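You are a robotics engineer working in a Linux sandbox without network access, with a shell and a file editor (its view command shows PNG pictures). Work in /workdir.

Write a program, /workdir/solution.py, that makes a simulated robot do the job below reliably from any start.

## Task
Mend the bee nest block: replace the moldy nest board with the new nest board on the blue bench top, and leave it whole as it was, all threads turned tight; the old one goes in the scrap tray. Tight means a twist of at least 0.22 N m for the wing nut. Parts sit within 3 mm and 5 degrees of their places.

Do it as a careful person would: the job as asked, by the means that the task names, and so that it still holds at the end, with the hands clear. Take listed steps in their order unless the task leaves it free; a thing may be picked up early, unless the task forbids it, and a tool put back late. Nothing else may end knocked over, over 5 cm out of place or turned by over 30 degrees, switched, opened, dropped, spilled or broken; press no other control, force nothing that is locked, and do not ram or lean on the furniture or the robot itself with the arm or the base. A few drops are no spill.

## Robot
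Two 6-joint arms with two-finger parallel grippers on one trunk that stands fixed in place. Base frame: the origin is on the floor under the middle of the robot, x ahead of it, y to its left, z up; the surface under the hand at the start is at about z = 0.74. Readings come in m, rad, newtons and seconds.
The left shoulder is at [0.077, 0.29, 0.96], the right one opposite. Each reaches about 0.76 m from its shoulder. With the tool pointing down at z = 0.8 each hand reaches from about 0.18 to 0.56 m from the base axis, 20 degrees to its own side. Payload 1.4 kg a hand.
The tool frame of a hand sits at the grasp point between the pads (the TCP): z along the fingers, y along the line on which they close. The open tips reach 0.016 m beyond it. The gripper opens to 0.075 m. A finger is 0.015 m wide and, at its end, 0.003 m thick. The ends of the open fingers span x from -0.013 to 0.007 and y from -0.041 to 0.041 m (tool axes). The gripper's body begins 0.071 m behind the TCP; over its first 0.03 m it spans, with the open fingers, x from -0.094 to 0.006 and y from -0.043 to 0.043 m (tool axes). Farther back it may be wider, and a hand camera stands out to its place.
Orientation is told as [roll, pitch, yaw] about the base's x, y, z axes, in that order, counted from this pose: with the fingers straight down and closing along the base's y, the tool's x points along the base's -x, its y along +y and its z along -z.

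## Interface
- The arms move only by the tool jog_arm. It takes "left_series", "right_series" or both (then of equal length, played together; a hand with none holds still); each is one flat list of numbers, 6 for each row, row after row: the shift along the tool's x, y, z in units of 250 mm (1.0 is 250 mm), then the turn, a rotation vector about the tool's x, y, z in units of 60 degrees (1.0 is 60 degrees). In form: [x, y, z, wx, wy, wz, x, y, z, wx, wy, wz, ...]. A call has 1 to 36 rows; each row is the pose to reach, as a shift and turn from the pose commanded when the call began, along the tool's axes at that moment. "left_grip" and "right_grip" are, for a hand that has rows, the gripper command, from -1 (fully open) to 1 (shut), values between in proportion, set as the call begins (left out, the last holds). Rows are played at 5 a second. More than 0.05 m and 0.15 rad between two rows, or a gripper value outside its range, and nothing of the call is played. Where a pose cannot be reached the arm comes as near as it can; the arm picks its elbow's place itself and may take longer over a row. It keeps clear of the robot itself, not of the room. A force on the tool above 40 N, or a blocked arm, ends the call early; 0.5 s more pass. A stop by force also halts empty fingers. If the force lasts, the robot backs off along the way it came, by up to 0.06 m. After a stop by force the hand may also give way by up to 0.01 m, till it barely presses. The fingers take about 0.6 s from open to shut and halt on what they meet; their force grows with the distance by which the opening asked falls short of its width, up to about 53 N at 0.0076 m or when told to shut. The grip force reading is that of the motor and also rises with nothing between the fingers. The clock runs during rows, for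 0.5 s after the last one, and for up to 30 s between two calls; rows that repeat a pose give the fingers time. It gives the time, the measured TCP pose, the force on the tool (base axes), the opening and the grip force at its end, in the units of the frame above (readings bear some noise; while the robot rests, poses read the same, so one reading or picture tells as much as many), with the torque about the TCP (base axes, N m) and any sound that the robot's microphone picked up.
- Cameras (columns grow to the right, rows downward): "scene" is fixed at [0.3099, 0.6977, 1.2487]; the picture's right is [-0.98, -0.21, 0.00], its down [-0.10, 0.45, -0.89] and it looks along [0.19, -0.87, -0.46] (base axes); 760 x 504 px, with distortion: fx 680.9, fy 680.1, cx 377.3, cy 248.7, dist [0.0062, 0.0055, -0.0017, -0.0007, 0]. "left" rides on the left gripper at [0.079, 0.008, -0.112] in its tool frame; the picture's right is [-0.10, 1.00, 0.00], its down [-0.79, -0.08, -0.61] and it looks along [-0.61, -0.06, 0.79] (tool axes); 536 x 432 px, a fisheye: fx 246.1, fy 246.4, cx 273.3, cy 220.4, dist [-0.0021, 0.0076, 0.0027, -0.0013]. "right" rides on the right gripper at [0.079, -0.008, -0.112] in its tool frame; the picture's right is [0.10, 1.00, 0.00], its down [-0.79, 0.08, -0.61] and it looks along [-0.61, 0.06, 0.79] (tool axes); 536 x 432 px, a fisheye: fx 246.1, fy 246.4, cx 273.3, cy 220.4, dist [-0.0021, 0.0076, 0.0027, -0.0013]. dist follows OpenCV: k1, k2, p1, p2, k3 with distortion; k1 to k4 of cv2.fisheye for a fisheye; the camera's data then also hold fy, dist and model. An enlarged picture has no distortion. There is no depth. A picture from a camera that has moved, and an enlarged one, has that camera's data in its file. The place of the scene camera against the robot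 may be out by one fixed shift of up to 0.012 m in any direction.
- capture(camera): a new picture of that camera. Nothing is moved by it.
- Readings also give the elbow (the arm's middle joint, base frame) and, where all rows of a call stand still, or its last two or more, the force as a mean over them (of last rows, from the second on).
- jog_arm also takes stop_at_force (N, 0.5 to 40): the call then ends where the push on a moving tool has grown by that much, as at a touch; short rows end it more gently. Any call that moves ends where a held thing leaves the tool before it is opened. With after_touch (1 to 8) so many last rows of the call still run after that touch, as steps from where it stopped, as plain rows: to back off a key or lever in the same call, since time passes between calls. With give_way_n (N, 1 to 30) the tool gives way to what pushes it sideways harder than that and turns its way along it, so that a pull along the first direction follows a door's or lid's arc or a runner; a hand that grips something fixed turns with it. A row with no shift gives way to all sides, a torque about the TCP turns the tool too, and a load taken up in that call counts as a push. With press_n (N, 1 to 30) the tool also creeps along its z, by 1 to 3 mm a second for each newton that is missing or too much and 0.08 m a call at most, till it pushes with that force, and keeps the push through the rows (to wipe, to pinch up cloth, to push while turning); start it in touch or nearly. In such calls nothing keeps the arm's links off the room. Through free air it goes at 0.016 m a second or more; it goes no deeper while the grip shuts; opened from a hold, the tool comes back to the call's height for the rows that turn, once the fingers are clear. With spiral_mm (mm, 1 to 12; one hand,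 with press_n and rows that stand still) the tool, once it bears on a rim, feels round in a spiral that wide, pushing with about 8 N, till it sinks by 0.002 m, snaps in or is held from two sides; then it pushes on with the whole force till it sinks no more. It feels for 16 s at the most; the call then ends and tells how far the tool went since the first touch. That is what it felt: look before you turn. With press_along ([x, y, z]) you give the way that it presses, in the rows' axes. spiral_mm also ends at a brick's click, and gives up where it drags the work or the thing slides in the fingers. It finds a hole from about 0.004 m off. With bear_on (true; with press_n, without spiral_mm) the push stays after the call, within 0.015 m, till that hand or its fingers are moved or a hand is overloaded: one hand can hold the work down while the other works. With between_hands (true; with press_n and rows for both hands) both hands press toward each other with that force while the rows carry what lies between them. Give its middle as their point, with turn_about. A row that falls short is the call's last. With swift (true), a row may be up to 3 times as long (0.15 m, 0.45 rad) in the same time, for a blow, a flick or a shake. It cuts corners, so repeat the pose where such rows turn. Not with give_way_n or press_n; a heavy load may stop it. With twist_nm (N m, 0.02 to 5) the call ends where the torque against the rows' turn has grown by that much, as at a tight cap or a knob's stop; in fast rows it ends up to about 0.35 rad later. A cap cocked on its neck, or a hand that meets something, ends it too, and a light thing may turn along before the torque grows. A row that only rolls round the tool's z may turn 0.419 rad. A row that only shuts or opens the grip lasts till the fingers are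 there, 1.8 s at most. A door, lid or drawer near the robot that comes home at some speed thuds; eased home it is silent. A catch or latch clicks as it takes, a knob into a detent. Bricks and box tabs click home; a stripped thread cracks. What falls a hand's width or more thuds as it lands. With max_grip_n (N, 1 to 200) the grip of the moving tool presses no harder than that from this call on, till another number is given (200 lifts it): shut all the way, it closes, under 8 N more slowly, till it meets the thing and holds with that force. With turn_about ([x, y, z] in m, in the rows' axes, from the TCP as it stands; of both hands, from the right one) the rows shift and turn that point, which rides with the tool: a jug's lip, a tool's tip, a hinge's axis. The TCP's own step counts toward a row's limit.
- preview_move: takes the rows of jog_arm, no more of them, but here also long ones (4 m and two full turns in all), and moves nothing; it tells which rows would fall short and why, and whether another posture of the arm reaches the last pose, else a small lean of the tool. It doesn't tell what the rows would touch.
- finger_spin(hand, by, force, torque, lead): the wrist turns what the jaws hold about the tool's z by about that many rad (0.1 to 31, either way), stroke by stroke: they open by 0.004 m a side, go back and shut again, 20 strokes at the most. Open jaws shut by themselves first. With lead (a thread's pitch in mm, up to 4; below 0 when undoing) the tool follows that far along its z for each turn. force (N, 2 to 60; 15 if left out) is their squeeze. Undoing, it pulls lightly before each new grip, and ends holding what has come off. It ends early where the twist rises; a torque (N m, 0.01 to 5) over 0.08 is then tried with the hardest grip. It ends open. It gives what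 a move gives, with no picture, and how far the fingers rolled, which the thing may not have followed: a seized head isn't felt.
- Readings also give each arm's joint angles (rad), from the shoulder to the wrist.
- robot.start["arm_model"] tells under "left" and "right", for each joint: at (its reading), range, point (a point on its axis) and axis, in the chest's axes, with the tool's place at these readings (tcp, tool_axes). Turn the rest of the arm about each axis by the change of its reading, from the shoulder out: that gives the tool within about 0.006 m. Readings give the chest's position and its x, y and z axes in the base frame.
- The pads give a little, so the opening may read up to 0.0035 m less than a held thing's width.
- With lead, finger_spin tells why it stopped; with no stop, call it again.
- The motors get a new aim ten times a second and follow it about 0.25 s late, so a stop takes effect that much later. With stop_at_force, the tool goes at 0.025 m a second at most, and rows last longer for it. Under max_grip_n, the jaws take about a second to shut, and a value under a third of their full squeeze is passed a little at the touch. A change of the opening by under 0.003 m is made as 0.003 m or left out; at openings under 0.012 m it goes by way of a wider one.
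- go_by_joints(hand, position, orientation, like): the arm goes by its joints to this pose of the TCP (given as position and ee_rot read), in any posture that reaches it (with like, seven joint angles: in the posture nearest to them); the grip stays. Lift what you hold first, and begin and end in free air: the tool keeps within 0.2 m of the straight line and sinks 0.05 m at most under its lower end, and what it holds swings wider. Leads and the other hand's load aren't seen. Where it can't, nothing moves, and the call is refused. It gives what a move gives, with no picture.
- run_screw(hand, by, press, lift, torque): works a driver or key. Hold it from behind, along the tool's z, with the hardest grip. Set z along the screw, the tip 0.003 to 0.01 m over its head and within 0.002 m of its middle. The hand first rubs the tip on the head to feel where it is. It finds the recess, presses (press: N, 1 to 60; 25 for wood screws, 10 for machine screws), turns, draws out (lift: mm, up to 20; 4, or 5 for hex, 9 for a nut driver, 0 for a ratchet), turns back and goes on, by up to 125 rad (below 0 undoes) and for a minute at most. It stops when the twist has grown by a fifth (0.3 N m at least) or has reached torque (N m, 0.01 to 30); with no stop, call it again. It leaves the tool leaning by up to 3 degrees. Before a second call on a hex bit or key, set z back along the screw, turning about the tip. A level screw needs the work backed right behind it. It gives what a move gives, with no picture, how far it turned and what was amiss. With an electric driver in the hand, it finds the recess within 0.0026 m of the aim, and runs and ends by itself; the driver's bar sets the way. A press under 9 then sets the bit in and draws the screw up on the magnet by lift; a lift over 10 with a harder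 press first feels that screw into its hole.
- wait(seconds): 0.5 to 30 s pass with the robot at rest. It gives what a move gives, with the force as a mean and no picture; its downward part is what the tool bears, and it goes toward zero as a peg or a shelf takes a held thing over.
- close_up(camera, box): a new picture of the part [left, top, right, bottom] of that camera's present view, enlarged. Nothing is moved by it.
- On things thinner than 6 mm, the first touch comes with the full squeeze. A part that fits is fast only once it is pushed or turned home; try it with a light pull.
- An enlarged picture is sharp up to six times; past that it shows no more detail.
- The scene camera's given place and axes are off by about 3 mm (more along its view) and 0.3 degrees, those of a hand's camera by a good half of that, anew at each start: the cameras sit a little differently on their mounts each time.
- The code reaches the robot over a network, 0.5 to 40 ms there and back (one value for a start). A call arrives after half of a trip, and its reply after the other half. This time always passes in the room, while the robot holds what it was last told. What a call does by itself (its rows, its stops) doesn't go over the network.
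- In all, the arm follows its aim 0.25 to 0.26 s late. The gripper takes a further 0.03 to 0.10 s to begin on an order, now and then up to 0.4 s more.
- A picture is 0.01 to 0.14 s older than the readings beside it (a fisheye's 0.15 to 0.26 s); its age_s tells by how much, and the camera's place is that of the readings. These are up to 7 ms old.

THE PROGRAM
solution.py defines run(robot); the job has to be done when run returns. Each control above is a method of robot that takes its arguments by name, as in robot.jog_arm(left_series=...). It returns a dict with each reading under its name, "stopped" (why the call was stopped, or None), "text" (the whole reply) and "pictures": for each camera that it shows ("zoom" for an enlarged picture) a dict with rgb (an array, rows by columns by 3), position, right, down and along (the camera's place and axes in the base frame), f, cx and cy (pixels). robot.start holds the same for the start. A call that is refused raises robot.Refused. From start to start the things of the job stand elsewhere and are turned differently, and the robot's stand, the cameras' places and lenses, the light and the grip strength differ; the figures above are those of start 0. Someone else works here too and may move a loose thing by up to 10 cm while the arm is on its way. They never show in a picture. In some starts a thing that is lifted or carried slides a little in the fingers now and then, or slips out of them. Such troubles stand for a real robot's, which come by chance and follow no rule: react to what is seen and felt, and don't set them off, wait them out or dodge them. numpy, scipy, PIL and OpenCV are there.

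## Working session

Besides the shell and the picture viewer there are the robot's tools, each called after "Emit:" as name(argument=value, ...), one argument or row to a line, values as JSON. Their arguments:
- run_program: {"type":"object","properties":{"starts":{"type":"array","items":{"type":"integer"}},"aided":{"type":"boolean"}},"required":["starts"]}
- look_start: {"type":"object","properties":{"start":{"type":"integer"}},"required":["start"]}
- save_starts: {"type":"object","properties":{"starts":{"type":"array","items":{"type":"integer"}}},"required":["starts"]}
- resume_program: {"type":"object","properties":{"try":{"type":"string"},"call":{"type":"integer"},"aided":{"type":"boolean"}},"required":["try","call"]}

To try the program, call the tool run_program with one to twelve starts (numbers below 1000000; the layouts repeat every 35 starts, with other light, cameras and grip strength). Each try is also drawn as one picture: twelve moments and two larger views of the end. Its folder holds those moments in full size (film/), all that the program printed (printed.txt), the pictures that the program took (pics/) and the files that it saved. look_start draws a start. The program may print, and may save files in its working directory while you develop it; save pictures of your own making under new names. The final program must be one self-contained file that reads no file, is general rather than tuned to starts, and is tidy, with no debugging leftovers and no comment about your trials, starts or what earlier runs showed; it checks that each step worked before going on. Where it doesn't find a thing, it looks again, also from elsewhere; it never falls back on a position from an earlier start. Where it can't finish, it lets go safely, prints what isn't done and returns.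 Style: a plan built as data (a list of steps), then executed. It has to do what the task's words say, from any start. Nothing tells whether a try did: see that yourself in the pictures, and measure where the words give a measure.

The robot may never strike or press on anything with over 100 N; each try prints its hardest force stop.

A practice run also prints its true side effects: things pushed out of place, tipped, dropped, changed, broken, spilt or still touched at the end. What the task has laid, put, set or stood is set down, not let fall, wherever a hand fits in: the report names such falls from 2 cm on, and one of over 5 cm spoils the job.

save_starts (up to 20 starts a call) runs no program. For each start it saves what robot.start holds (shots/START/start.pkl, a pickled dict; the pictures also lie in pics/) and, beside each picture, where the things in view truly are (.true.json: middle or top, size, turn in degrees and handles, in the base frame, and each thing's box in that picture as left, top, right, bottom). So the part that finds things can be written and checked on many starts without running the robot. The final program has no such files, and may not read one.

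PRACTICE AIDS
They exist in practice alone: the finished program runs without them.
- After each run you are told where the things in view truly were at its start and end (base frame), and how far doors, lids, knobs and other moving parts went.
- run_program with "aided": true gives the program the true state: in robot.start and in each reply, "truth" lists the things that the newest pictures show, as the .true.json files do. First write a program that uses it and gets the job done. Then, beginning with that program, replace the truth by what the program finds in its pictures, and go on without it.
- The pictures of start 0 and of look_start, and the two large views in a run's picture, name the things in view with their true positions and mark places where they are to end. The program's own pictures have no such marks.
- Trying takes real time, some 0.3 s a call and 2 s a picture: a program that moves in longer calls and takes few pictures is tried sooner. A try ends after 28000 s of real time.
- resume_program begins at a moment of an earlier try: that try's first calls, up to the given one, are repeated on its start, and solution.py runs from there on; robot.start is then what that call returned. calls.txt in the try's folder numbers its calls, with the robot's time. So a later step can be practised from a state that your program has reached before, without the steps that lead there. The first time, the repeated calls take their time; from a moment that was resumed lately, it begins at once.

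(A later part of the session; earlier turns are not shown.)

```bash
cd /workdir/dev && cat src/e_bench.py src/f_scene.py
```

```text
# ---------------------------------------------------------------- the bench from above

CELL = 4 * MM
GRID = lattice(np.arange(0.08, 0.84, CELL), np.arange(-0.64, 0.64, CELL), [BENCH_Z])[:, :, 0]
HUES = {"roof": 18 * DEG, "board": 56 * DEG, "foot": 56 * DEG, "tray": 78 * DEG}


def on_grid(field, points):
    """The values of a map at these points."""
    cells = np.rint((points[..., :2] - GRID[0, 0, :2]) / CELL).astype(int).clip(0, np.array(field.shape) - 1)
    return field[cells[..., 0], cells[..., 1]]


def tones(colours):
    """Redness, yellowness and brightness, as logarithms."""
    r, g, b = np.moveaxis(np.log(colours + 4), -1, 0)
    return np.stack([r - g, g - b, g], -1)


def likeness(tone, hue, small):
    """From 0 to 1, how well the tones of a map match a hue or, with none, stand out.

    A large thing has to stand out from the bench, a small one from whatever is round it.
    """
    if hue is None:
        around = ndimage.median_filter(np.nan_to_num(tone), (11, 11, 1)) * [small, small, 1]
        return np.clip(np.linalg.norm((tone - around) / [0.1, 0.1, 0.15], axis=2) - 1, 0, 1)
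    strength = np.linalg.norm(tone[..., :2], axis=2)
    off = np.abs(np.arctan2(tone[..., 1], tone[..., 0]) - hue)
    return np.clip((13 * DEG - off) / (5 * DEG), 0, 1) * np.clip((strength - 0.22) / 0.1, 0, 1)


class View:
    """A whole picture of a hand's camera, laid out over the bench, which is the bluest wide thing in it."""

    def __init__(self, picture, camera, hand):
        self.picture, self.camera, self.hand = picture, camera, hand
        self.bench = np.zeros(3)
        middle = np.linalg.norm(GRID[..., :2] - carry(camera, [(0, 0, 0.4)])[0, :2], axis=2) < 0.3
        sample = self.plane(0)[middle]
        sample = sample[np.isfinite(sample[:, 0])]
        warmth = sample[:, :2].sum(1)
        self.bench = np.median(sample[warmth <= np.percentile(warmth, 20)], 0)
        for _ in range(3):
            self.bench = np.median(sample[np.linalg.norm(sample[:, :2] - self.bench[:2], axis=1) < 0.07], 0)

    def plane(self, height, cover=Shape()):
        """The tones at this height over each cell, against those of the bench; NaN where unseen."""
        points = GRID + [0, 0, height]
        pixels = self.picture.project(carry(inv(self.camera), points))
        seen = self.picture.covers(pixels)
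        seen[seen] = ~(self.hand + cover).hides(points[seen], self.camera[:3, 3])
        return np.where(seen[..., None], tones(self.picture.colours(pixels)) - self.bench, np.nan)

    def candidates(self, size, hue, height, cover, near=None):
        """Where a rectangle of this size and hue shows at this height, the best and nearest to a pose first."""
        small = size.max() < 50 * MM
        like = likeness(self.plane(height, cover), hue, small)
        span = np.arange(-36, 37) * CELL
        patch = lattice(span, span, [0.0])[:, :, 0]
        yaws, scores = np.arange(0, 180, 5) * DEG, []
        for yaw in yaws:
            gap = gap_to_box(patch, level(0, 0, -0.5, yaw), np.append(size[:2], 1))
            inside, around = gap < 0, (gap > 3 * MM) & (gap < 20 * MM)
            scores.append(cv2.filter2D(np.nan_to_num(like, nan=0.35), -1, inside / inside.sum())
                          - cv2.filter2D(np.nan_to_num(like * (4 if small else 1), nan=0.1), -1, around / around.sum()))
        score, yaw = np.max(scores, 0), yaws[np.argmax(scores, 0)]
        highest = ndimage.maximum_filter(score, int(size[0] / CELL / 2) + 5)
        peaks = np.argwhere((score == highest) & (score > (0.15 if small else 0.33)))
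        if near is not None:
            score -= np.linalg.norm(GRID - near[:3, 3], axis=2)
        return [level(*GRID[cell], yaw[cell]) for cell in sorted(map(tuple, peaks), key=lambda cell: -score[cell])]

    def tops(self):
        """The cells that show nothing but the blue top, and those that show that or the grey one beside it."""
        tone = self.plane(0)
        blue = (np.linalg.norm(tone[..., :2], axis=2) < 0.11) & (tone[..., 2] > -0.9) & (tone[..., 2] < 0.35)
        grey = (np.linalg.norm(tone[..., :2] - 0.12, axis=2) < 0.06) & (tone[..., 2] > -0.5) & (tone[..., 2] < 0.3)
        return ndimage.median_filter(blue, 3), ndimage.median_filter(blue | grey, 3)


class Map:
    """Where the bench is bare, and how high whatever else stands on it can be."""

    STOREY = 20 * MM

    def __init__(self, views, things):
        self.bare, seen = np.zeros((2, *GRID.shape[:2]), bool)
        filled = np.ones(GRID.shape[:2] + (16,), bool)
        for thing in things:
            self.bare |= gap_to_box(GRID, level(*thing.pose()[:2, 3], 0, yaw_of(thing.pose())),
                                    np.append(thing.size[:2], 1)) < 10 * MM
        known = total(solid(thing.corners()) for thing in things).blank(8 * MM)
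        for view in views:
            eye, (blue, plain) = view.camera[:3, 3], view.tops()
            self.bare |= blue
            seen |= plain
            explained = plain | known.hides(GRID.reshape(-1, 3), eye).reshape(plain.shape)
            for k in range(12):
                behind = eye + (GRID - eye) / (1 - k * self.STOREY / (eye[2] - BENCH_Z))
                filled[..., k] &= ~on_grid(explained, behind)
        regions, _ = ndimage.label(ndimage.binary_opening(self.bare, iterations=2))
        self.bare = regions == np.bincount(regions.ravel())[1:].argmax() + 1
        filled &= np.cumsum(self.bare | ndimage.binary_opening(seen, iterations=6), axis=0)[..., None] > 0
        filled = ndimage.binary_opening(np.logical_and.accumulate(filled, axis=2), np.ones((3, 3, 1)))
        self.room = ndimage.distance_transform_edt(self.bare) * CELL
        spacing = (CELL, CELL, self.STOREY)
        self.gaps = (ndimage.distance_transform_edt(~filled, spacing) - ndimage.distance_transform_edt(filled, spacing))

    def gap(self, points):
        """How far points are from whatever else stands on the bench."""
        storey = (points[..., 2] - BENCH_Z) / self.STOREY - 0.5
        cells = [*np.moveaxis((points[..., :2] - GRID[0, 0, :2]) / CELL, -1, 0), storey]
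        return ndimage.map_coordinates(self.gaps, cells, order=1, mode="nearest") + (storey - 15).clip(0) * self.STOREY


# ---------------------------------------------------------------- the things, and looking at them

QUALITY = {"foot": 0.55, "board": 0.56, "roof": 0.56, "tray": 0.56, "nut": 0.45, "toppled": 0.42}
LENIENT, CONVINCING = 0.66, 0.6
VAGUENESS = {"nut": np.array([0.3, 0.3, 5, 100, 100, 30]) * MM, "toppled": np.array([1, 1, 3, 300, 400, 60]) * MM,
             "tray": six(4 * MM, 0.02), "askew": np.array([1, 1, 4, 40, 40, 10]) * MM}
LEEWAY = {"nut": (0, 0, 0.25), "toppled": (0.15, 0.25, 0.15), "askew": (0.03, 0.02, 0.01)}
WIDE = np.array([10 * MM, 10 * MM, 8 * MM, 0.04, 0.04, 0.08])
AS_IT_IS = [np.eye(4)]
ANY_TURN = [level(0, 0, 0, yaw * DEG) for yaw in range(0, 180, 20)]
SLIGHT_TURNS = [level(0, 0, 0, yaw * DEG) for yaw in (0, -10, 10)]
LEANING = [pose((0, 0, 10 * MM), np.array(tilt) * way * DEG) for tilt in ((14, 0, 0), (28, 0, 0), (0, 10, 0))
           for way in (-1, 1)]


class Place:
    """Where on the bench something of this length stands: x, y and yaw, as entries of the belief."""

    def __init__(self, belief, T, length=FOOT[0]):
        self.belief, self.length = belief, length
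        self.index = belief.add(np.zeros(3), np.zeros(3))
        self.move(T)

    def pose(self, entries=None):
        x, y, yaw = self.belief.mean[self.index] if entries is None else entries
        return level(x, y, BENCH_Z, yaw)

    def move(self, T):
        self.belief.mean[self.index] = [*T[:2, 3], yaw_of(T)]

    def loosen(self, doubt):
        self.belief.loosen(self.index, [doubt, doubt, 2 * doubt / self.length])


class Thing:
    """A thing at an offset from its base, which is a place or the arm that holds it.

    `seat` is its pose in the whole block and `seen` the pose in which it showed last; `missing` tells that it
    has yet to be seen where it is thought to be. A nut that lies on its side is of the kind "toppled".
    """

    def __init__(self, name, kind, seat=None):
        self.name, self.kind, self.seat, self.hue = name, kind, seat, HUES.get(kind)
        self.base, self.offset, self.missing, self.seen = None, np.eye(4), True, None

    @property
    def size(self):
        return SIZES[self.kind]

    def manner(self):
        """Its kind, or that it rests at a slant."""
        return "askew" if tilt_of(self.offset) > 1 * DEG else self.kind

    def pose(self):
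        return self.base.pose() @ self.offset

    def corners(self):
        return carry(self.pose(), box(self.size))

    def attach(self, base, offset):
        self.base, self.offset, self.missing = base, offset, False

    def is_under(self, points):
        return (np.abs(carry(inv(self.pose()), points)[:, :2]) < self.size[:2] / 2).all()


class Scene:
    """The things of the job, and what the hands' cameras tell of them."""

    def __init__(self, robot):
        self.belief = Belief()
        self.arms = [Arm(robot, side, self.belief) for side in ("left", "right")]
        self.block = Place(self.belief, np.eye(4))
        self.foot = Thing("the block", "foot", np.eye(4))
        self.layers = [Thing(f"nest board {k + 1}", "board", level(0, 0, FOOT[2] + k * BOARD[2], 0))
                       for k in range(BOARD_COUNT)]
        self.layers.append(Thing("the roof", "roof", level(0, 0, SEAT - ROOF[2], 0)))
        self.nuts = [Thing(f"wing nut {k + 1}", "nut", level(x, 0, SEAT, 90 * DEG))
                     for k, x in enumerate((ROD_X, -ROD_X))]
        self.new, self.tray = Thing("the new nest board", "board"), Thing("the scrap tray", "tray")
        self.things = [self.foot, *self.layers, *self.nuts, self.new, self.tray]
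        for part in (self.foot, *self.layers, *self.nuts):
            part.attach(self.block, part.seat)
        self.foot.missing, self.map = True, None

    def known(self):
        return [thing for thing in self.things if not thing.missing]

    def lost(self):
        return [thing for thing in self.things if thing.missing]

    def standing(self):
        return [thing for thing in self.known() if isinstance(thing.base, Place)]

    def held(self, arm):
        return next((thing for thing in self.things if thing.base is arm), None)

    def stack(self):
        """The layers that are on the rods, from the bottom up."""
        layers = [thing for thing in self.known() if thing.base is self.block and thing.kind in ("board", "roof")]
        return sorted(layers, key=lambda layer: layer.offset[2, 3])

    def height_of(self, part):
        return part.pose()[2, 3] - BENCH_Z

    def fallen(self, part, T):
        """The pose in which a part rests straight below a pose."""
        floors = [other.pose()[2, 3] + (TRAY_FLOOR if other is self.tray else other.size[2])
                  for other in self.standing()
                  if other is not part and other not in self.nuts and other.is_under(T[None, :3, 3])]
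        return level(*T[:2, 3], max(floors, default=BENCH_Z), yaw_of(T))

    def put(self, thing, T, doubt):
        """Note that a thing stands by itself at about this pose."""
        place = self.block if thing is self.foot else Place(self.belief, T, thing.size[0])
        place.move(T)
        place.loosen(doubt)
        thing.attach(place, inv(place.pose()) @ T)

    def is_over_rods(self, part):
        return np.linalg.norm((inv(self.block.pose()) @ part.pose() - part.seat)[:2, 3]) < 10 * MM

    def lose(self, part):
        """Note that a part has left the fingers, and is to be looked for below them."""
        if self.is_over_rods(part) and part.kind != "toppled":
            part.attach(self.block, inv(self.block.pose()) @ part.pose())
        else:
            self.put(part, self.fallen(part, part.pose()), 10 * MM)
        part.missing = True

    def shape_of(self, thing):
        """A thing's shape, and the things that this shape stands for."""
        shape, stack = SHAPES[thing.kind], self.stack() if thing is self.foot else []
        if stack:
            shape += SHAPES[stack[-1].kind].at(stack[-1].offset)
        if len(stack) > 1:
            shape += cuboid(BOARD * [1, 1, len(stack) - 1]).at(stack[0].seat)
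        return shape, [thing, *stack]

    def fit(self, arm, thing, T, spread, picture=None, stances=AS_IT_IS, demand=1.0):
        """A thing's pose in the camera's frame, from about T; None if the picture does not show it there."""
        shape, members = self.shape_of(thing)
        others = [BULK[other.kind].at(other.pose()) for other in self.known()
                  if other not in members and not (other.base is self.block and self.foot.missing)]
        cover = total(others).blank(0.4 * MM) + hand_shape(arm.opening).at(arm.pose()).blank(0.8 * MM)
        if picture is None:
            points = (shape.at(T) + cover).seen_from(arm.camera()[:3, 3])[:, 0]
            if arm.sees(points).sum() < FEWEST_MARKS:
                return None
            picture = arm.photo(np.vstack([points + 2 * spread[:3] * way for way in (-1, 1)]))
        fits = [fit_shape(picture, shape + cover.at(inv(G)), inv(arm.camera()) @ G, spread) for G in T @ stances]
        best = max(filter(None, fits), key=lambda fit: fit.quality, default=None)
        return best if best and best.quality > demand * QUALITY[thing.kind] else None

    def mismatch(self, arm, thing, seen):
        """The entries of the belief that decide where a standing thing shows, and how they miss the pose seen."""
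        return (np.append(arm.errors, thing.base.index),
                lambda x: as_six(inv(arm.camera(x[:-3]) @ seen) @ thing.base.pose(x[-3:]) @ thing.offset))

    def learn(self, arm, thing, fit):
        """Correct a standing thing's place, and the arm's errors, by a fit; False if the two disagree."""
        thing.seen = arm.camera() @ fit.pose
        same_way = np.cos(yaw_of(thing.seen) - yaw_of(thing.pose())) > 0
        noise = 2 * fit.covariance + np.diag(VAGUENESS.get(thing.manner(), six(0.25 * MM, 0.001)) ** 2)
        return self.belief.update(*self.mismatch(arm, thing, turned(fit.pose, 0 if same_way else np.pi)), noise)

    def locate(self, arm, thing, doubt, picture=None, demand=1.0):
        """Look for a standing thing near its known place, from which it may have moved by `doubt`."""
        thing.base.loosen(doubt)
        index, miss = self.mismatch(arm, thing, inv(arm.camera()) @ thing.pose())
        _, _, covariance = self.belief.linearise(index, miss, self.belief.mean[index])
        spread = np.minimum(np.sqrt(np.diag(covariance)) + six(0.6 * MM, 0.002), WIDE)
        spread[3:] = np.maximum(spread[3:], LEEWAY.get(thing.manner(), 0))
        fit = self.fit(arm, thing, thing.pose(), spread, picture, demand=demand)
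        return fit is not None and self.learn(arm, thing, fit)

    def look(self, arm, thing, doubt=1 * MM, picture=None):
        if not (self.locate(arm, thing, doubt, picture) or self.locate(arm, thing, 6 * MM, demand=LENIENT)):
            thing.missing = True
            raise Trouble(f"{thing.name} is not where it was")

    def likely_poses(self, thing, view):
        """Where a view suggests that a thing stands, and where it was last thought to be."""
        others = [other for other in self.standing() if other not in (thing, self.tray)
                  and not (other.base is self.block and (thing is self.foot or self.foot.missing))]
        cover = total(solid(other.corners()) for other in others).blank(4 * MM)
        faces = [(thing, 0)]
        if thing is self.foot:
            faces = [(top, top.offset[2, 3]) for top in self.stack()[-1:]] + faces
        elif thing.base and self.height_of(thing) > 10 * MM:
            faces.append((thing, self.fallen(thing, thing.pose())[2, 3] - BENCH_Z))
        near = thing.pose() if self.map else None
        poses = [view.candidates(face.size, face.hue, floor + face.size[2] / 2, cover, near) for face, floor in faces]
        if self.map:
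            poses = [[T for T in some if distance(T, near) < 0.25 and self.map.gap(T[None, :3, 3]) > 0]
                     for some in poses]
        poses = [T for some in poses for T in some[:3]]
        if self.map or not thing.missing:
            poses.insert(0 if self.map else 1, thing.pose())
        return poses if thing in (self.foot, self.tray) else [self.fallen(thing, T) for T in poses]

    def spot(self, arm, thing, view):
        """Look for a standing thing all over a view; a part may have fallen, and lie on its side or at a slant."""
        ways = [(thing.kind, SLIGHT_TURNS, WIDE)]
        if thing in self.nuts:
            ways = [("nut", ANY_TURN, np.array([4, 4, 2, 10, 10, 150]) * MM),
                    ("toppled", both_ways(np.array(ANY_TURN)), np.array([4, 4, 2, 150, 250, 150]) * MM)]
        elif self.map and thing.kind in ("board", "roof"):
            ways.append((thing.kind, LEANING, WIDE * [1, 1, 1, 2, 1.5, 1]))
        doubtful = []
        for T, (kind, stances, spread) in itertools.product(self.likely_poses(thing, view), ways):
            thing.kind = kind
            fit = self.fit(arm, thing, T, spread, stances=stances)
            if fit and fit.quality < CONVINCING:
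                doubtful.append((fit, kind, T[2, 3]))
            elif fit and self.adopt(arm, thing, fit, kind, T[2, 3]):
                return True
        return any(self.adopt(arm, thing, *find) for find in sorted(doubtful, key=lambda find: -find[0].quality))

    def adopt(self, arm, thing, fit, kind, floor):
        """Take it that a fit shows a thing that rests at this height, unless the two disagree."""
        before, thing.kind = (thing.base, thing.offset, thing.missing), kind
        if thing.missing:
            found = arm.camera() @ fit.pose
            if thing.base and thing.kind != "toppled" and np.cos(yaw_of(found) - yaw_of(thing.pose())) < 0:
                found = turned(found, np.pi)
            askew = self.map and thing.kind in ("board", "roof") and tilt_of(found) > 4 * DEG
            self.put(thing, found if askew else level(*found[:2, 3], floor, yaw_of(found)), 50 * MM)
        if self.learn(arm, thing, fit):
            arm.calibrated |= thing is self.foot
            return True
        if thing is self.foot:
            self.belief.loosen(arm.offsets, np.full(6, 0.01))
        thing.base, thing.offset, thing.missing = before
        return False

    def spot_on_rods(self, arm, part):
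        """Look for a part that was lost over the rods, at every height at which it can have stayed."""
        top, nut = [self.foot, *self.stack()][-1], part in self.nuts
        if nut:
            part.kind = "nut"
        lowest, yaw = top.offset[2, 3] + top.size[2], yaw_of(part.offset)
        spread = np.array([1.5 * MM, 1.5 * MM, 3 * MM, 0.01, 0.02, 0.15 if nut else 0.01])
        for height in np.arange(lowest, ROD_TOP + 5 * MM, 9 * MM):
            T = self.block.pose() @ level(part.seat[0, 3], 0, height, yaw)
            fit = self.fit(arm, part, T, spread, stances=ANY_TURN if nut else AS_IT_IS)
            found = fit and inv(self.block.pose()) @ arm.camera() @ fit.pose
            if fit and found[2, 3] > lowest - 4 * MM:
                height = found[2, 3] if found[2, 3] > lowest + 3 * MM else lowest
                part.attach(self.block, level(part.seat[0, 3], 0, height, yaw_of(found)))
                return True
        return False

    def look_round(self, arm):
        """Look for the block and for all that is missing; gives the picture and the motors' angles."""
        shot = arm.photo(), arm.motors
        if not arm.fingers_found:
            arm.fingers_found = arm.find_fingers()
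        self.spot(arm, self.foot, arm.view(*shot))
        for thing in self.lost():
            if thing is not self.foot and not (thing.base is self.block and self.spot_on_rods(arm, thing)):
                self.spot(arm, thing, arm.view(*shot))
        return shot

    def in_fingers(self, part):
        return abs(part.base.opening - part.size[1]) < 5 * MM

    def check_grip(self, part):
        if not self.in_fingers(part):
            raise Trouble(f"{part.name} is not in the fingers")

    def gauge_held(self, part):
        """Measure how a part sits in the fingers."""
        self.check_grip(part)
        if part.kind == "toppled":
            return
        arm = part.base
        close = np.array([2.5 * MM, 0.6 * MM, 2 * MM, 0.012, 0.04, 0.15 if part.kind == "nut" else 0.01])
        fit = (self.fit(arm, part, part.pose(), close)
               or self.fit(arm, part, part.pose(), close * [4, 1, 3, 1, 5, 2], demand=LENIENT))
        if fit is None:
            raise Trouble(f"cannot make out {part.name} in the fingers")
        part.offset = inv(arm.pose()) @ arm.camera() @ fit.pose

    def gauge_nut(self, arm, nut, search=False):
        """Measure the block, and the turn and the height of a nut on its rod."""
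        picture = arm.photo(carry(nut.pose(), corners((-0.04, -0.04, -0.005), (0.04, 0.04, 0.02))))
        self.look(arm, self.foot, picture=picture)
        spread = np.array([0.5 * MM, 0.5 * MM, 1.5 * MM, 0.003, 0.003, 0.15])
        fit = (not search and self.fit(arm, nut, nut.pose(), spread, picture)
               or self.fit(arm, nut, nut.pose(), spread, picture, ANY_TURN, LENIENT))
        if fit is None:
            nut.missing = True
            raise Trouble(f"cannot make out {nut.name} on its rod")
        found = inv(self.block.pose()) @ arm.camera() @ fit.pose
        nut.offset = level(nut.seat[0, 3], 0, found[2, 3], yaw_of(found))

    def shades(self, arm):
        """How bright the side of each nest board in the block is."""
        picture = arm.photo(carry(self.block.pose(), box(np.append(ROOF[:2], SEAT))))
        seen = inv(arm.camera()) @ self.block.pose()
        side = np.sign(inv(seen)[1, 3]) * BOARD[1] / 2
        face = lattice(np.linspace(-0.06, 0.06, 30), [side], np.linspace(4, 11, 4) * MM).reshape(-1, 3)
        pixels = [picture.project(carry(seen @ board.seat, face)) for board in self.layers[:-1]]
        return np.median(tones(picture.colours(np.array(pixels))).sum(2), axis=1)

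    def clearance(self, points, ignore=None):
        """How far points are from all that stands on the bench, but for what stands at one place."""
        gaps = [gap_to_box(points, np.eye(4), ROBOT_STAND)] + ([self.map.gap(points)] if self.map else [])
        gaps += [np.linalg.norm(points[..., :2] - arm.chain.points[0, :2], axis=-1) - 0.07 for arm in self.arms]
        for thing in self.things:
            if isinstance(thing.base, Place) and not (ignore and distance(thing.base.pose(), ignore.pose()) < 25 * MM):
                gaps.append(gap_to_box(points, thing.pose(), thing.size))
                if thing is self.foot:
                    gaps.append(gap_to_box(points, thing.pose(), np.array([2 * ROD_X + 8 * MM, 20 * MM, ROD_TOP])))
        return np.min(gaps, 0)
```

```bash
cd /workdir/dev && cat src/h_hands.py
```

```text
# ---------------------------------------------------------------- handling

HOVER = 4.5 * MM
AIMS = np.array([(0, 0, 0), (0, 0, 0), (0, 0, 0), (1, 0, 0), (-1, 0, 0), (0, 1, 0), (0, -1, 0),
                 (0, 0, 14), (0, 0, -14), (2, 0, 0), (-2, 0, 0)]) * MM


class Hands(Planner):
    """Taking, carrying and putting down. Each method checks its work and raises Trouble if it failed."""

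    def park(self, arm):
        goal = hand_over(level(0.2, 0.42 * arm.sign, 0.99, 30 * DEG * arm.sign))
        if distance(arm.pose(), goal) > 50 * MM:
            arm.run_along(self.best_trail(arm, goal), FAST)

    def travel(self, arm, goal):
        self.park(next(other for other in self.arms if other is not arm))
        arm.run_along(self.best_trail(arm, goal), STEADY if self.held(arm) else FAST)
        if distance(arm.pose(), goal) > 35 * MM:
            arm.relax()
            raise Trouble(f"something holds the {arm.side} arm back")

    def open_hand(self, arm, opening=FULL_OPENING):
        if abs(arm.opening - opening) > 2 * MM:
            arm.grip(opening)

    def withdraw(self, arm, height):
        """Go straight up, by this much or as far as the arm reaches."""
        poses = np.array([raised(arm.pose(), share * height) for share in np.linspace(1, 0, 11)])
        arm.line(poses[(arm.slack(poses) > min(0, arm.slack(poses[-1]) - 0.01)).argmax()], STEADY / 2)

    def close_on(self, arm, part, grasp, opening=FULL_OPENING):
        """Bring the fingers round a standing part and shut them."""
        witness, planned = self.foot if part.base is self.block else part, part.pose()
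        self.failed_grasps.append(planned @ grasp)
        self.open_hand(arm, opening)
        self.travel(arm, raised(planned @ grasp, self.headroom(planned, part.base)))
        self.look(arm, witness, 2 * MM)
        if distance(planned, part.pose()) > 25 * MM:
            raise Trouble(f"{part.name} has moved")
        arm.line(raised(part.pose() @ grasp, 22 * MM), STEADY / 2)
        self.look(arm, witness)
        arm.line(part.pose() @ grasp)
        self.look(arm, witness, 0.5 * MM)
        goal = part.pose() @ grasp
        if distance(arm.pose(), goal) > BLOCKED or not arm.settle(goal, 1.3 * MM):
            raise Trouble(f"the fingers did not get round {part.name}")
        if part.kind == "toppled":
            arm.dip(6 * MM)
        arm.grip(0)

    def grasp(self, arm, part, grasp):
        self.close_on(arm, part, grasp)
        if abs(arm.opening - part.size[1]) > 5 * MM:
            (self.foot if part.base is self.block else part).missing = True
            raise Trouble(f"the fingers missed {part.name}")
        self.failed_grasps.pop()

    def take(self, arm, part, grasp):
        """Lift a part clear of where it is, unless it is in the hand already."""
        if part.base is arm:
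            return
        place = part.base
        self.grasp(arm, part, grasp)
        offset = inv(arm.pose()) @ part.pose()
        offset[1, 3] = 0
        part.attach(arm, offset)
        if place is self.block:
            self.glide(part, ROD_TOP + 3 * MM)
        self.withdraw(arm, 14 * MM if place is self.block else 35 * MM)
        self.gauge_held(part)

    def lower(self, part, target):
        """Lower a held part until it rests at about this pose."""
        arm = part.base
        for gap in (22 * MM, 6 * MM):
            arm.line(raised(target, gap) @ inv(part.offset), rest=1)
            if part.pose()[2, 3] > target[2, 3] + gap + 7 * MM:
                raise Trouble(f"something is in the way of {part.name}")
        arm.settle(raised(target, 6 * MM) @ inv(part.offset), 3 * MM)
        for depth in np.array([4, 8, 12]) * MM:
            arm.line(raised(target, -depth) @ inv(part.offset), CREEP, push=TOUCH)
            if part.pose()[2, 3] - target[2, 3] + depth > 2.5 * MM:
                return
        raise Trouble(f"nothing bears {part.name}")

    def set_down(self, part, target):
        """Stand a held part at a pose, and see that it stays there."""
        arm = part.base
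        self.travel(arm, raised(target, 40 * MM) @ inv(part.offset))
        self.gauge_held(part)
        self.lower(part, target)
        self.check_grip(part)
        resting = level(*part.pose()[:2, 3], target[2, 3], yaw_of(part.pose()))
        arm.relax()
        arm.grip(FULL_OPENING)
        if tilt_of(target) > 45 * DEG:
            part.kind, resting = "nut", self.fallen(part, part.pose() @ ON_SIDE)
        self.put(part, resting, 2 * MM)
        self.withdraw(arm, 40 * MM)
        self.look(arm, part, 2 * MM)

    def lay_down(self, part, onward=None):
        """Move a part to a free spot of the bench."""
        _, arm, grasp, spot = self.best_spot(part, onward)
        self.take(arm, part, grasp)
        self.set_down(part, spot)

    def on_rods(self, part, height):
        """The tool's pose with a held part in line with the rods, the way round that it is now."""
        turn = yaw_of(part.pose()) - yaw_of(self.block.pose())
        turn -= 0 if part.kind == "nut" else wrap(turn, np.pi)
        return self.block.pose() @ level(part.seat[0, 3], 0, height, turn) @ inv(part.offset)

    def glide(self, part, height):
        """Slide a held part up or down the rods, in short steps, never forcing it."""
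        arm, way, sticking = part.base, np.sign(height - self.height_of(part)), 0
        while way * (height - self.height_of(part)) > 2.5 * MM:
            before = self.height_of(part)
            step = 13 * MM if way > 0 else min(before - height, 13 * MM)
            arm.line(self.on_rods(part, before + way * step), SLOW, push=TOUCH, rest=1)
            if way * (self.height_of(part) - before) < step / 2 - 1.5 * MM:
                arm.relax()
                sticking += 1
                if sticking > 6:
                    raise Trouble(f"{part.name} sticks on the rods")
                self.sight(part)

    def sight(self, part):
        """Measure how a held part sits in the fingers and where the block is."""
        arm = part.base
        self.gauge_held(part)
        self.look(arm, self.foot)

    def line_up(self, part, aim):
        """Bring a held part to where a dip lands its holes on the tips of the rods."""
        arm = part.base
        goal = self.on_rods(part, ROD_TOP - 0.5 * MM) @ part.offset @ level(aim[0], aim[1], 0, aim[2])
        holes = [(0, 0, 0)] if part.kind == "nut" else [(-ROD_X, 0, 0), (ROD_X, 0, 0)]
        tolerance = np.array([0.1, 0.1, 0.1, 15, 15, 50 if part.kind == "nut" else 2]) * MM
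        for _ in range(8):
            drop = part.pose()[2, 3] - goal[2, 3]
            landing = arm.chain.forward(arm.dipped(drop)) @ part.offset
            miss = np.linalg.norm((carry(landing, holes) - carry(goal, holes))[:, :2], axis=1).max()
            if miss < 0.45 * MM and 1.5 * MM < drop < 9 * MM and tilt_of(landing) < 1.5 * DEG:
                break
            by_wrist = arm.chain.approach(arm.dipped(drop), goal, tolerance, np.array([1e-5, 1, 1e-5, 1, 1, 1]),
                                          part.offset)
            if tilt_of(arm.chain.forward(by_wrist) @ part.offset) > 1.2 * DEG or not 2.5 * MM < drop < 9 * MM:
                posture = arm.chain.inverse(goal @ inv(part.offset))
                posture[1] += HOVER / arm.chain.jacobian(posture)[2, 1]
                arm.line(arm.chain.forward(posture), rest=1)
            else:
                by_wrist[:3] = arm.joints()[:3]
                arm.follow(by_wrist[None], push=TOUCH)
        return part.pose()[2, 3] - goal[2, 3]

    def slips_on(self, part):
        """Whether light dips take a held part from the tips of the rods down onto them."""
        for k in range(8):
            before = self.height_of(part)
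            part.base.dip(3.5 * MM)
            if self.height_of(part) < ROD_TOP - 4.5 * MM:
                return True
            if k and self.height_of(part) > before - 0.6 * MM:
                break
        return False

    def thread(self, part, target, height):
        """Take a held part over the rods, turned like the target, and down them to a height."""
        arm = part.base
        self.travel(arm, raised(target, BENCH_Z + ROD_TOP + 18 * MM - target[2, 3]) @ inv(part.offset))
        self.sight(part)
        arm.line(self.on_rods(part, ROD_TOP + HOVER + 1.5 * MM))
        for aim in AIMS:
            self.line_up(part, aim)
            self.sight(part)
            arm.dip(self.line_up(part, aim) + 3 * MM)
            if self.slips_on(part):
                break
            arm.dip(self.height_of(part) - ROD_TOP - HOVER)
        else:
            raise Trouble(f"{part.name} does not go onto the rods")
        self.glide(part, height + 2 * MM)
        arm.line(self.on_rods(part, height - 3 * MM), CREEP, push=TOUCH)
        self.check_grip(part)

    def bring(self, part, targets, place):
        """Get a part into a hand that can take it to one of the targets, and give that target."""
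        merit, arm, grasp, target = self.best_transfer(part, targets, place)
        if merit < 0.25:
            detour, other, first_grasp, spot = self.best_spot(part, self.ways_onward(part, targets, place))
            if detour > merit + 0.1:
                self.take(other, part, first_grasp)
                self.set_down(part, spot)
                merit, arm, grasp, target = self.best_transfer(part, targets, place)
        if merit < -0.25:
            raise Trouble(f"no hand can take {part.name} to its place")
        self.take(arm, part, grasp)
        return target

    def drag_clear(self, nut):
        """Draw a nut that lies in a tight spot along the bench, to where there is room."""
        arm, grasp, end = self.best_drag(nut)
        self.close_on(arm, nut, grasp, NARROW)
        arm.line(raised(end @ grasp, 2 * MM))
        self.put(nut, end, 5 * MM)
        self.open_hand(arm, NARROW)
        self.withdraw(arm, 60 * MM)
        self.look(arm, nut, 5 * MM)

    def stand_up(self, nut):
        """See that a loose nut stands upright and within reach.

        A toppled one is taken by the tips of its wings and rolled: from its wings onto its hub, and from
        there until it tips onto its foot.
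        """
        on_bench = nut.base not in self.arms and self.height_of(nut) < 2 * MM
        if on_bench and self.ease(nut, nut.pose()[None], nut.base) < 0.2:
            self.drag_clear(nut)
        onto_hub = pose(turn=(0, 28 * DEG, 0))
        onto_foot = turned(pose((0, 0, 3.5 * MM), (0, -43 * DEG, 0)), 90 * DEG) @ inv(ON_SIDE)
        for _ in range(3):
            if nut.kind == "nut":
                return
            spots = both_ways(self.free_spots(nut, 45 * MM)[:1000:7])
            spot = self.bring(nut, spots @ onto_foot, None) @ inv(onto_foot)
            on_wings = tilt_of(nut.seen @ ON_SIDE) > tilt_of(ON_SIDE) + 6 * DEG
            self.set_down(nut, spot @ (onto_hub if on_wings else onto_foot))
        raise Trouble(f"{nut.name} does not stand up")

    def shift_block(self, place):
        """Carry the bolted block, just off the bench, to a place."""
        roof = self.layers[-1]
        grasps, costs, _ = grasps_of("roof")
        ends = np.array([roof.pose(), place.pose() @ roof.offset])
        merit = self.merit(ends, grasps, self.block).min(2) - costs - 8 * np.abs(grasps[:, 0, 3])
        a, g = np.unravel_index(merit.argmax(), merit.shape)
        arm = self.arms[a]
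        self.grasp(arm, roof, grasps[g])
        offset = inv(arm.pose()) @ self.block.pose()
        try:
            arm.line(raised(arm.pose(), 5 * MM), CREEP, push=BLOCK_WEIGHT * UP)
            arm.line(raised(place.pose(), 5 * MM) @ inv(offset), SLOW, push=BLOCK_WEIGHT * UP)
            arm.settle(raised(place.pose(), 3 * MM) @ inv(offset), 1.5 * MM, push=BLOCK_WEIGHT * UP)
            arm.line(raised(place.pose(), -2 * MM) @ inv(offset), CREEP, push=TOUCH)
        finally:
            self.block.move(arm.pose() @ offset)
            self.block.loosen(2 * MM)
        self.open_hand(arm)
        self.withdraw(arm, 45 * MM)
        self.look(arm, self.foot, 2 * MM)


# ---------------------------------------------------------------- turning a wing nut

QUARTER = 90 * DEG
LOOSEN, TIGHTEN = 1, -1
LIGHT_GRIP = NUT[1] - 4 * MM
TIGHT_READING = 0.4  # N m at the wrist: the 0.22 that is asked for, the joint's own friction and a margin


class Wrench:
    """A hand that turns a nut in half turns. Headings are counted from the middle of its stroke."""

    def __init__(self, hands, nut):
        self.hands, self.nut = hands, nut
        _, self.arm, self.grasp, self.middle = hands.best_wrench(hands.block.pose() @ nut.seat)

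    def ways_to_hold(self):
        """The grasps with which this hand can bring the nut to its rod, with their merits and costs."""
        merits = np.where([[arm is self.arm] * 2 for arm in self.hands.arms], 1.0, -9.0)
        return both_ways(np.eye(4)) @ self.grasp, merits, np.zeros(2)

    def rise(self):
        return self.hands.height_of(self.nut) - SEAT

    def heading(self):
        return wrap(yaw_of(self.arm.pose() @ inv(self.grasp)) - self.middle)

    def nut_at(self, heading, rise):
        return level(*(self.hands.block.pose() @ self.nut.seat)[:3, 3] + rise * UP, self.middle + heading)

    def tool(self, heading, rise):
        return self.nut_at(heading, rise) @ self.grasp

    def start(self, way):
        """The heading, as far back as can be, at which the fingers fit beside the wings."""
        wings = way * (yaw_of(self.nut.pose()) - self.middle)
        return way * max(wrap(wings + 30 * DEG, np.pi) - 30 * DEG, -QUARTER)

    def sweep(self, heading, pace, lead=0.0, **options):
        first, rise = self.heading(), self.rise()
        turns = eased(abs(heading - first) / pace) * (heading - first)
        poses = [self.tool(first + turn, rise + lead * turn / (2 * np.pi)) for turn in turns]
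        return self.arm.follow(self.arm.chain.inverse(poses), **options)

    def come(self, way):
        """Bring the open fingers round the nut."""
        self.hands.open_hand(self.arm)
        self.hands.travel(self.arm, self.tool(self.start(way), self.rise() + 35 * MM))
        self.hands.look(self.arm, self.hands.foot, 2 * MM)
        self.hands.gauge_nut(self.arm, self.nut, search=True)
        self.arm.line(self.tool(self.heading(), self.rise()))

    def engage(self, way, opening):
        """Swing the open fingers back and close them on the nut."""
        self.hands.open_hand(self.arm)
        for _ in range(3):
            if abs(self.start(way) - self.heading()) > 12 * DEG:
                self.sweep(self.start(way), 0.3)
            self.hands.gauge_nut(self.arm, self.nut)
            if abs(self.start(way) - self.heading()) <= 12 * DEG:
                break
        self.arm.settle(self.tool(self.heading(), self.rise()), 1.3 * MM, rest=1)
        self.arm.grip(opening)
        if abs(self.arm.opening - NUT[1]) > 5 * MM:
            raise Trouble(f"the fingers missed {self.nut.name}")

    def turn(self, heading, pace, push, **options):
        """Turn the gripped nut, pushing it up or down the while; False if the twist stopped it."""
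        first = self.heading()
        done = self.sweep(heading, pace, PITCH, rest=1, push=push * UP, **options)
        turn = self.heading() - first
        self.nut.offset = turned(raised(self.nut.offset, PITCH * turn / (2 * np.pi)), turn)
        return done

    def comes_free(self):
        """Pull lightly at the gripped nut; whether it slides up its rod while the block stays down."""
        hands, arm, low = self.hands, self.arm, self.arm.pose()
        arm.line(raised(low, 7 * MM), CREEP, push=TOUCH)
        if arm.pose()[2, 3] - low[2, 3] < 3.5 * MM:
            return False
        fit = hands.fit(arm, hands.foot, hands.block.pose(), six(2 * MM, 0.015))
        return not fit or carry(arm.camera() @ fit.pose, [self.nut.seat[:3, 3]])[0, 2] < BENCH_Z + SEAT + 3 * MM

    def unscrew(self):
        """Turn the nut off its thread and lift it from the rod."""
        self.come(LOOSEN)
        for _ in range(24):
            seated = self.rise() < 0.9 * MM
            self.engage(LOOSEN, 0 if seated else LIGHT_GRIP)
            held, last = inv(self.arm.pose()) @ self.nut.pose(), self.rise() > THREAD_LENGTH - 0.7 * MM
            self.turn(QUARTER, 0.12 if seated else 0.2, -8 * seated, twist_nm=0.8)
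            if last and self.comes_free():
                self.nut.attach(self.arm, held)
                self.arm.grip(0)
                self.hands.glide(self.nut, ROD_TOP + 3 * MM)
                self.hands.withdraw(self.arm, 14 * MM)
                return self.hands.gauge_held(self.nut)
        raise Trouble(f"{self.nut.name} does not come off")

    def start_thread(self):
        """Set the held nut on its rod and give it a first half turn."""
        self.hands.thread(self.nut, self.nut_at(QUARTER, 0), SEAT + THREAD_LENGTH)
        turn = yaw_of(self.nut.pose()) - yaw_of(self.hands.block.pose())
        self.nut.attach(self.hands.block, level(self.nut.seat[0, 3], 0, SEAT + THREAD_LENGTH, turn))
        self.arm.grip(LIGHT_GRIP)
        self.turn(-QUARTER, 0.2, -2.5, twist_nm=0.2)

    def run_down(self):
        """Turn the nut down until it touches the roof."""
        for _ in range(24):
            self.engage(TIGHTEN, LIGHT_GRIP)
            if self.rise() > 1.0 * MM:
                self.turn(-QUARTER, 0.2, -2.5 * (self.rise() > THREAD_LENGTH - 1.2 * MM), twist_nm=0.2)
            elif not self.turn(-QUARTER, 0.08, -6, twist_nm=0.1):
                return
        raise Trouble(f"{self.nut.name} does not run down")

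    def tighten(self):
        """Turn the seated nut on in small steps, pressing so that the block holds still, until it is tight."""
        for _ in range(5):
            self.engage(TIGHTEN, 0)
            heading, twists = self.heading() - 5 * DEG, [0, 0]
            while heading > -SWEEP:
                self.turn(heading, 0.1, -12)
                twists.append(abs(self.arm.twist))
                if np.mean(twists[-3:]) > TIGHT_READING or np.mean(twists[-2:]) > 1.15 * TIGHT_READING:
                    return
                heading -= (10 if len(twists) > 4 and twists[-1] < 0.28 else 4) * DEG
        raise Trouble(f"{self.nut.name} does not get tight")

    def leave(self):
        self.arm.relax()
        self.hands.open_hand(self.arm)
        self.hands.gauge_nut(self.arm, self.nut)
        self.hands.withdraw(self.arm, 35 * MM)
        if self.rise() > 1.2 * MM:
            raise Trouble(f"{self.nut.name} is not down on the roof")
```

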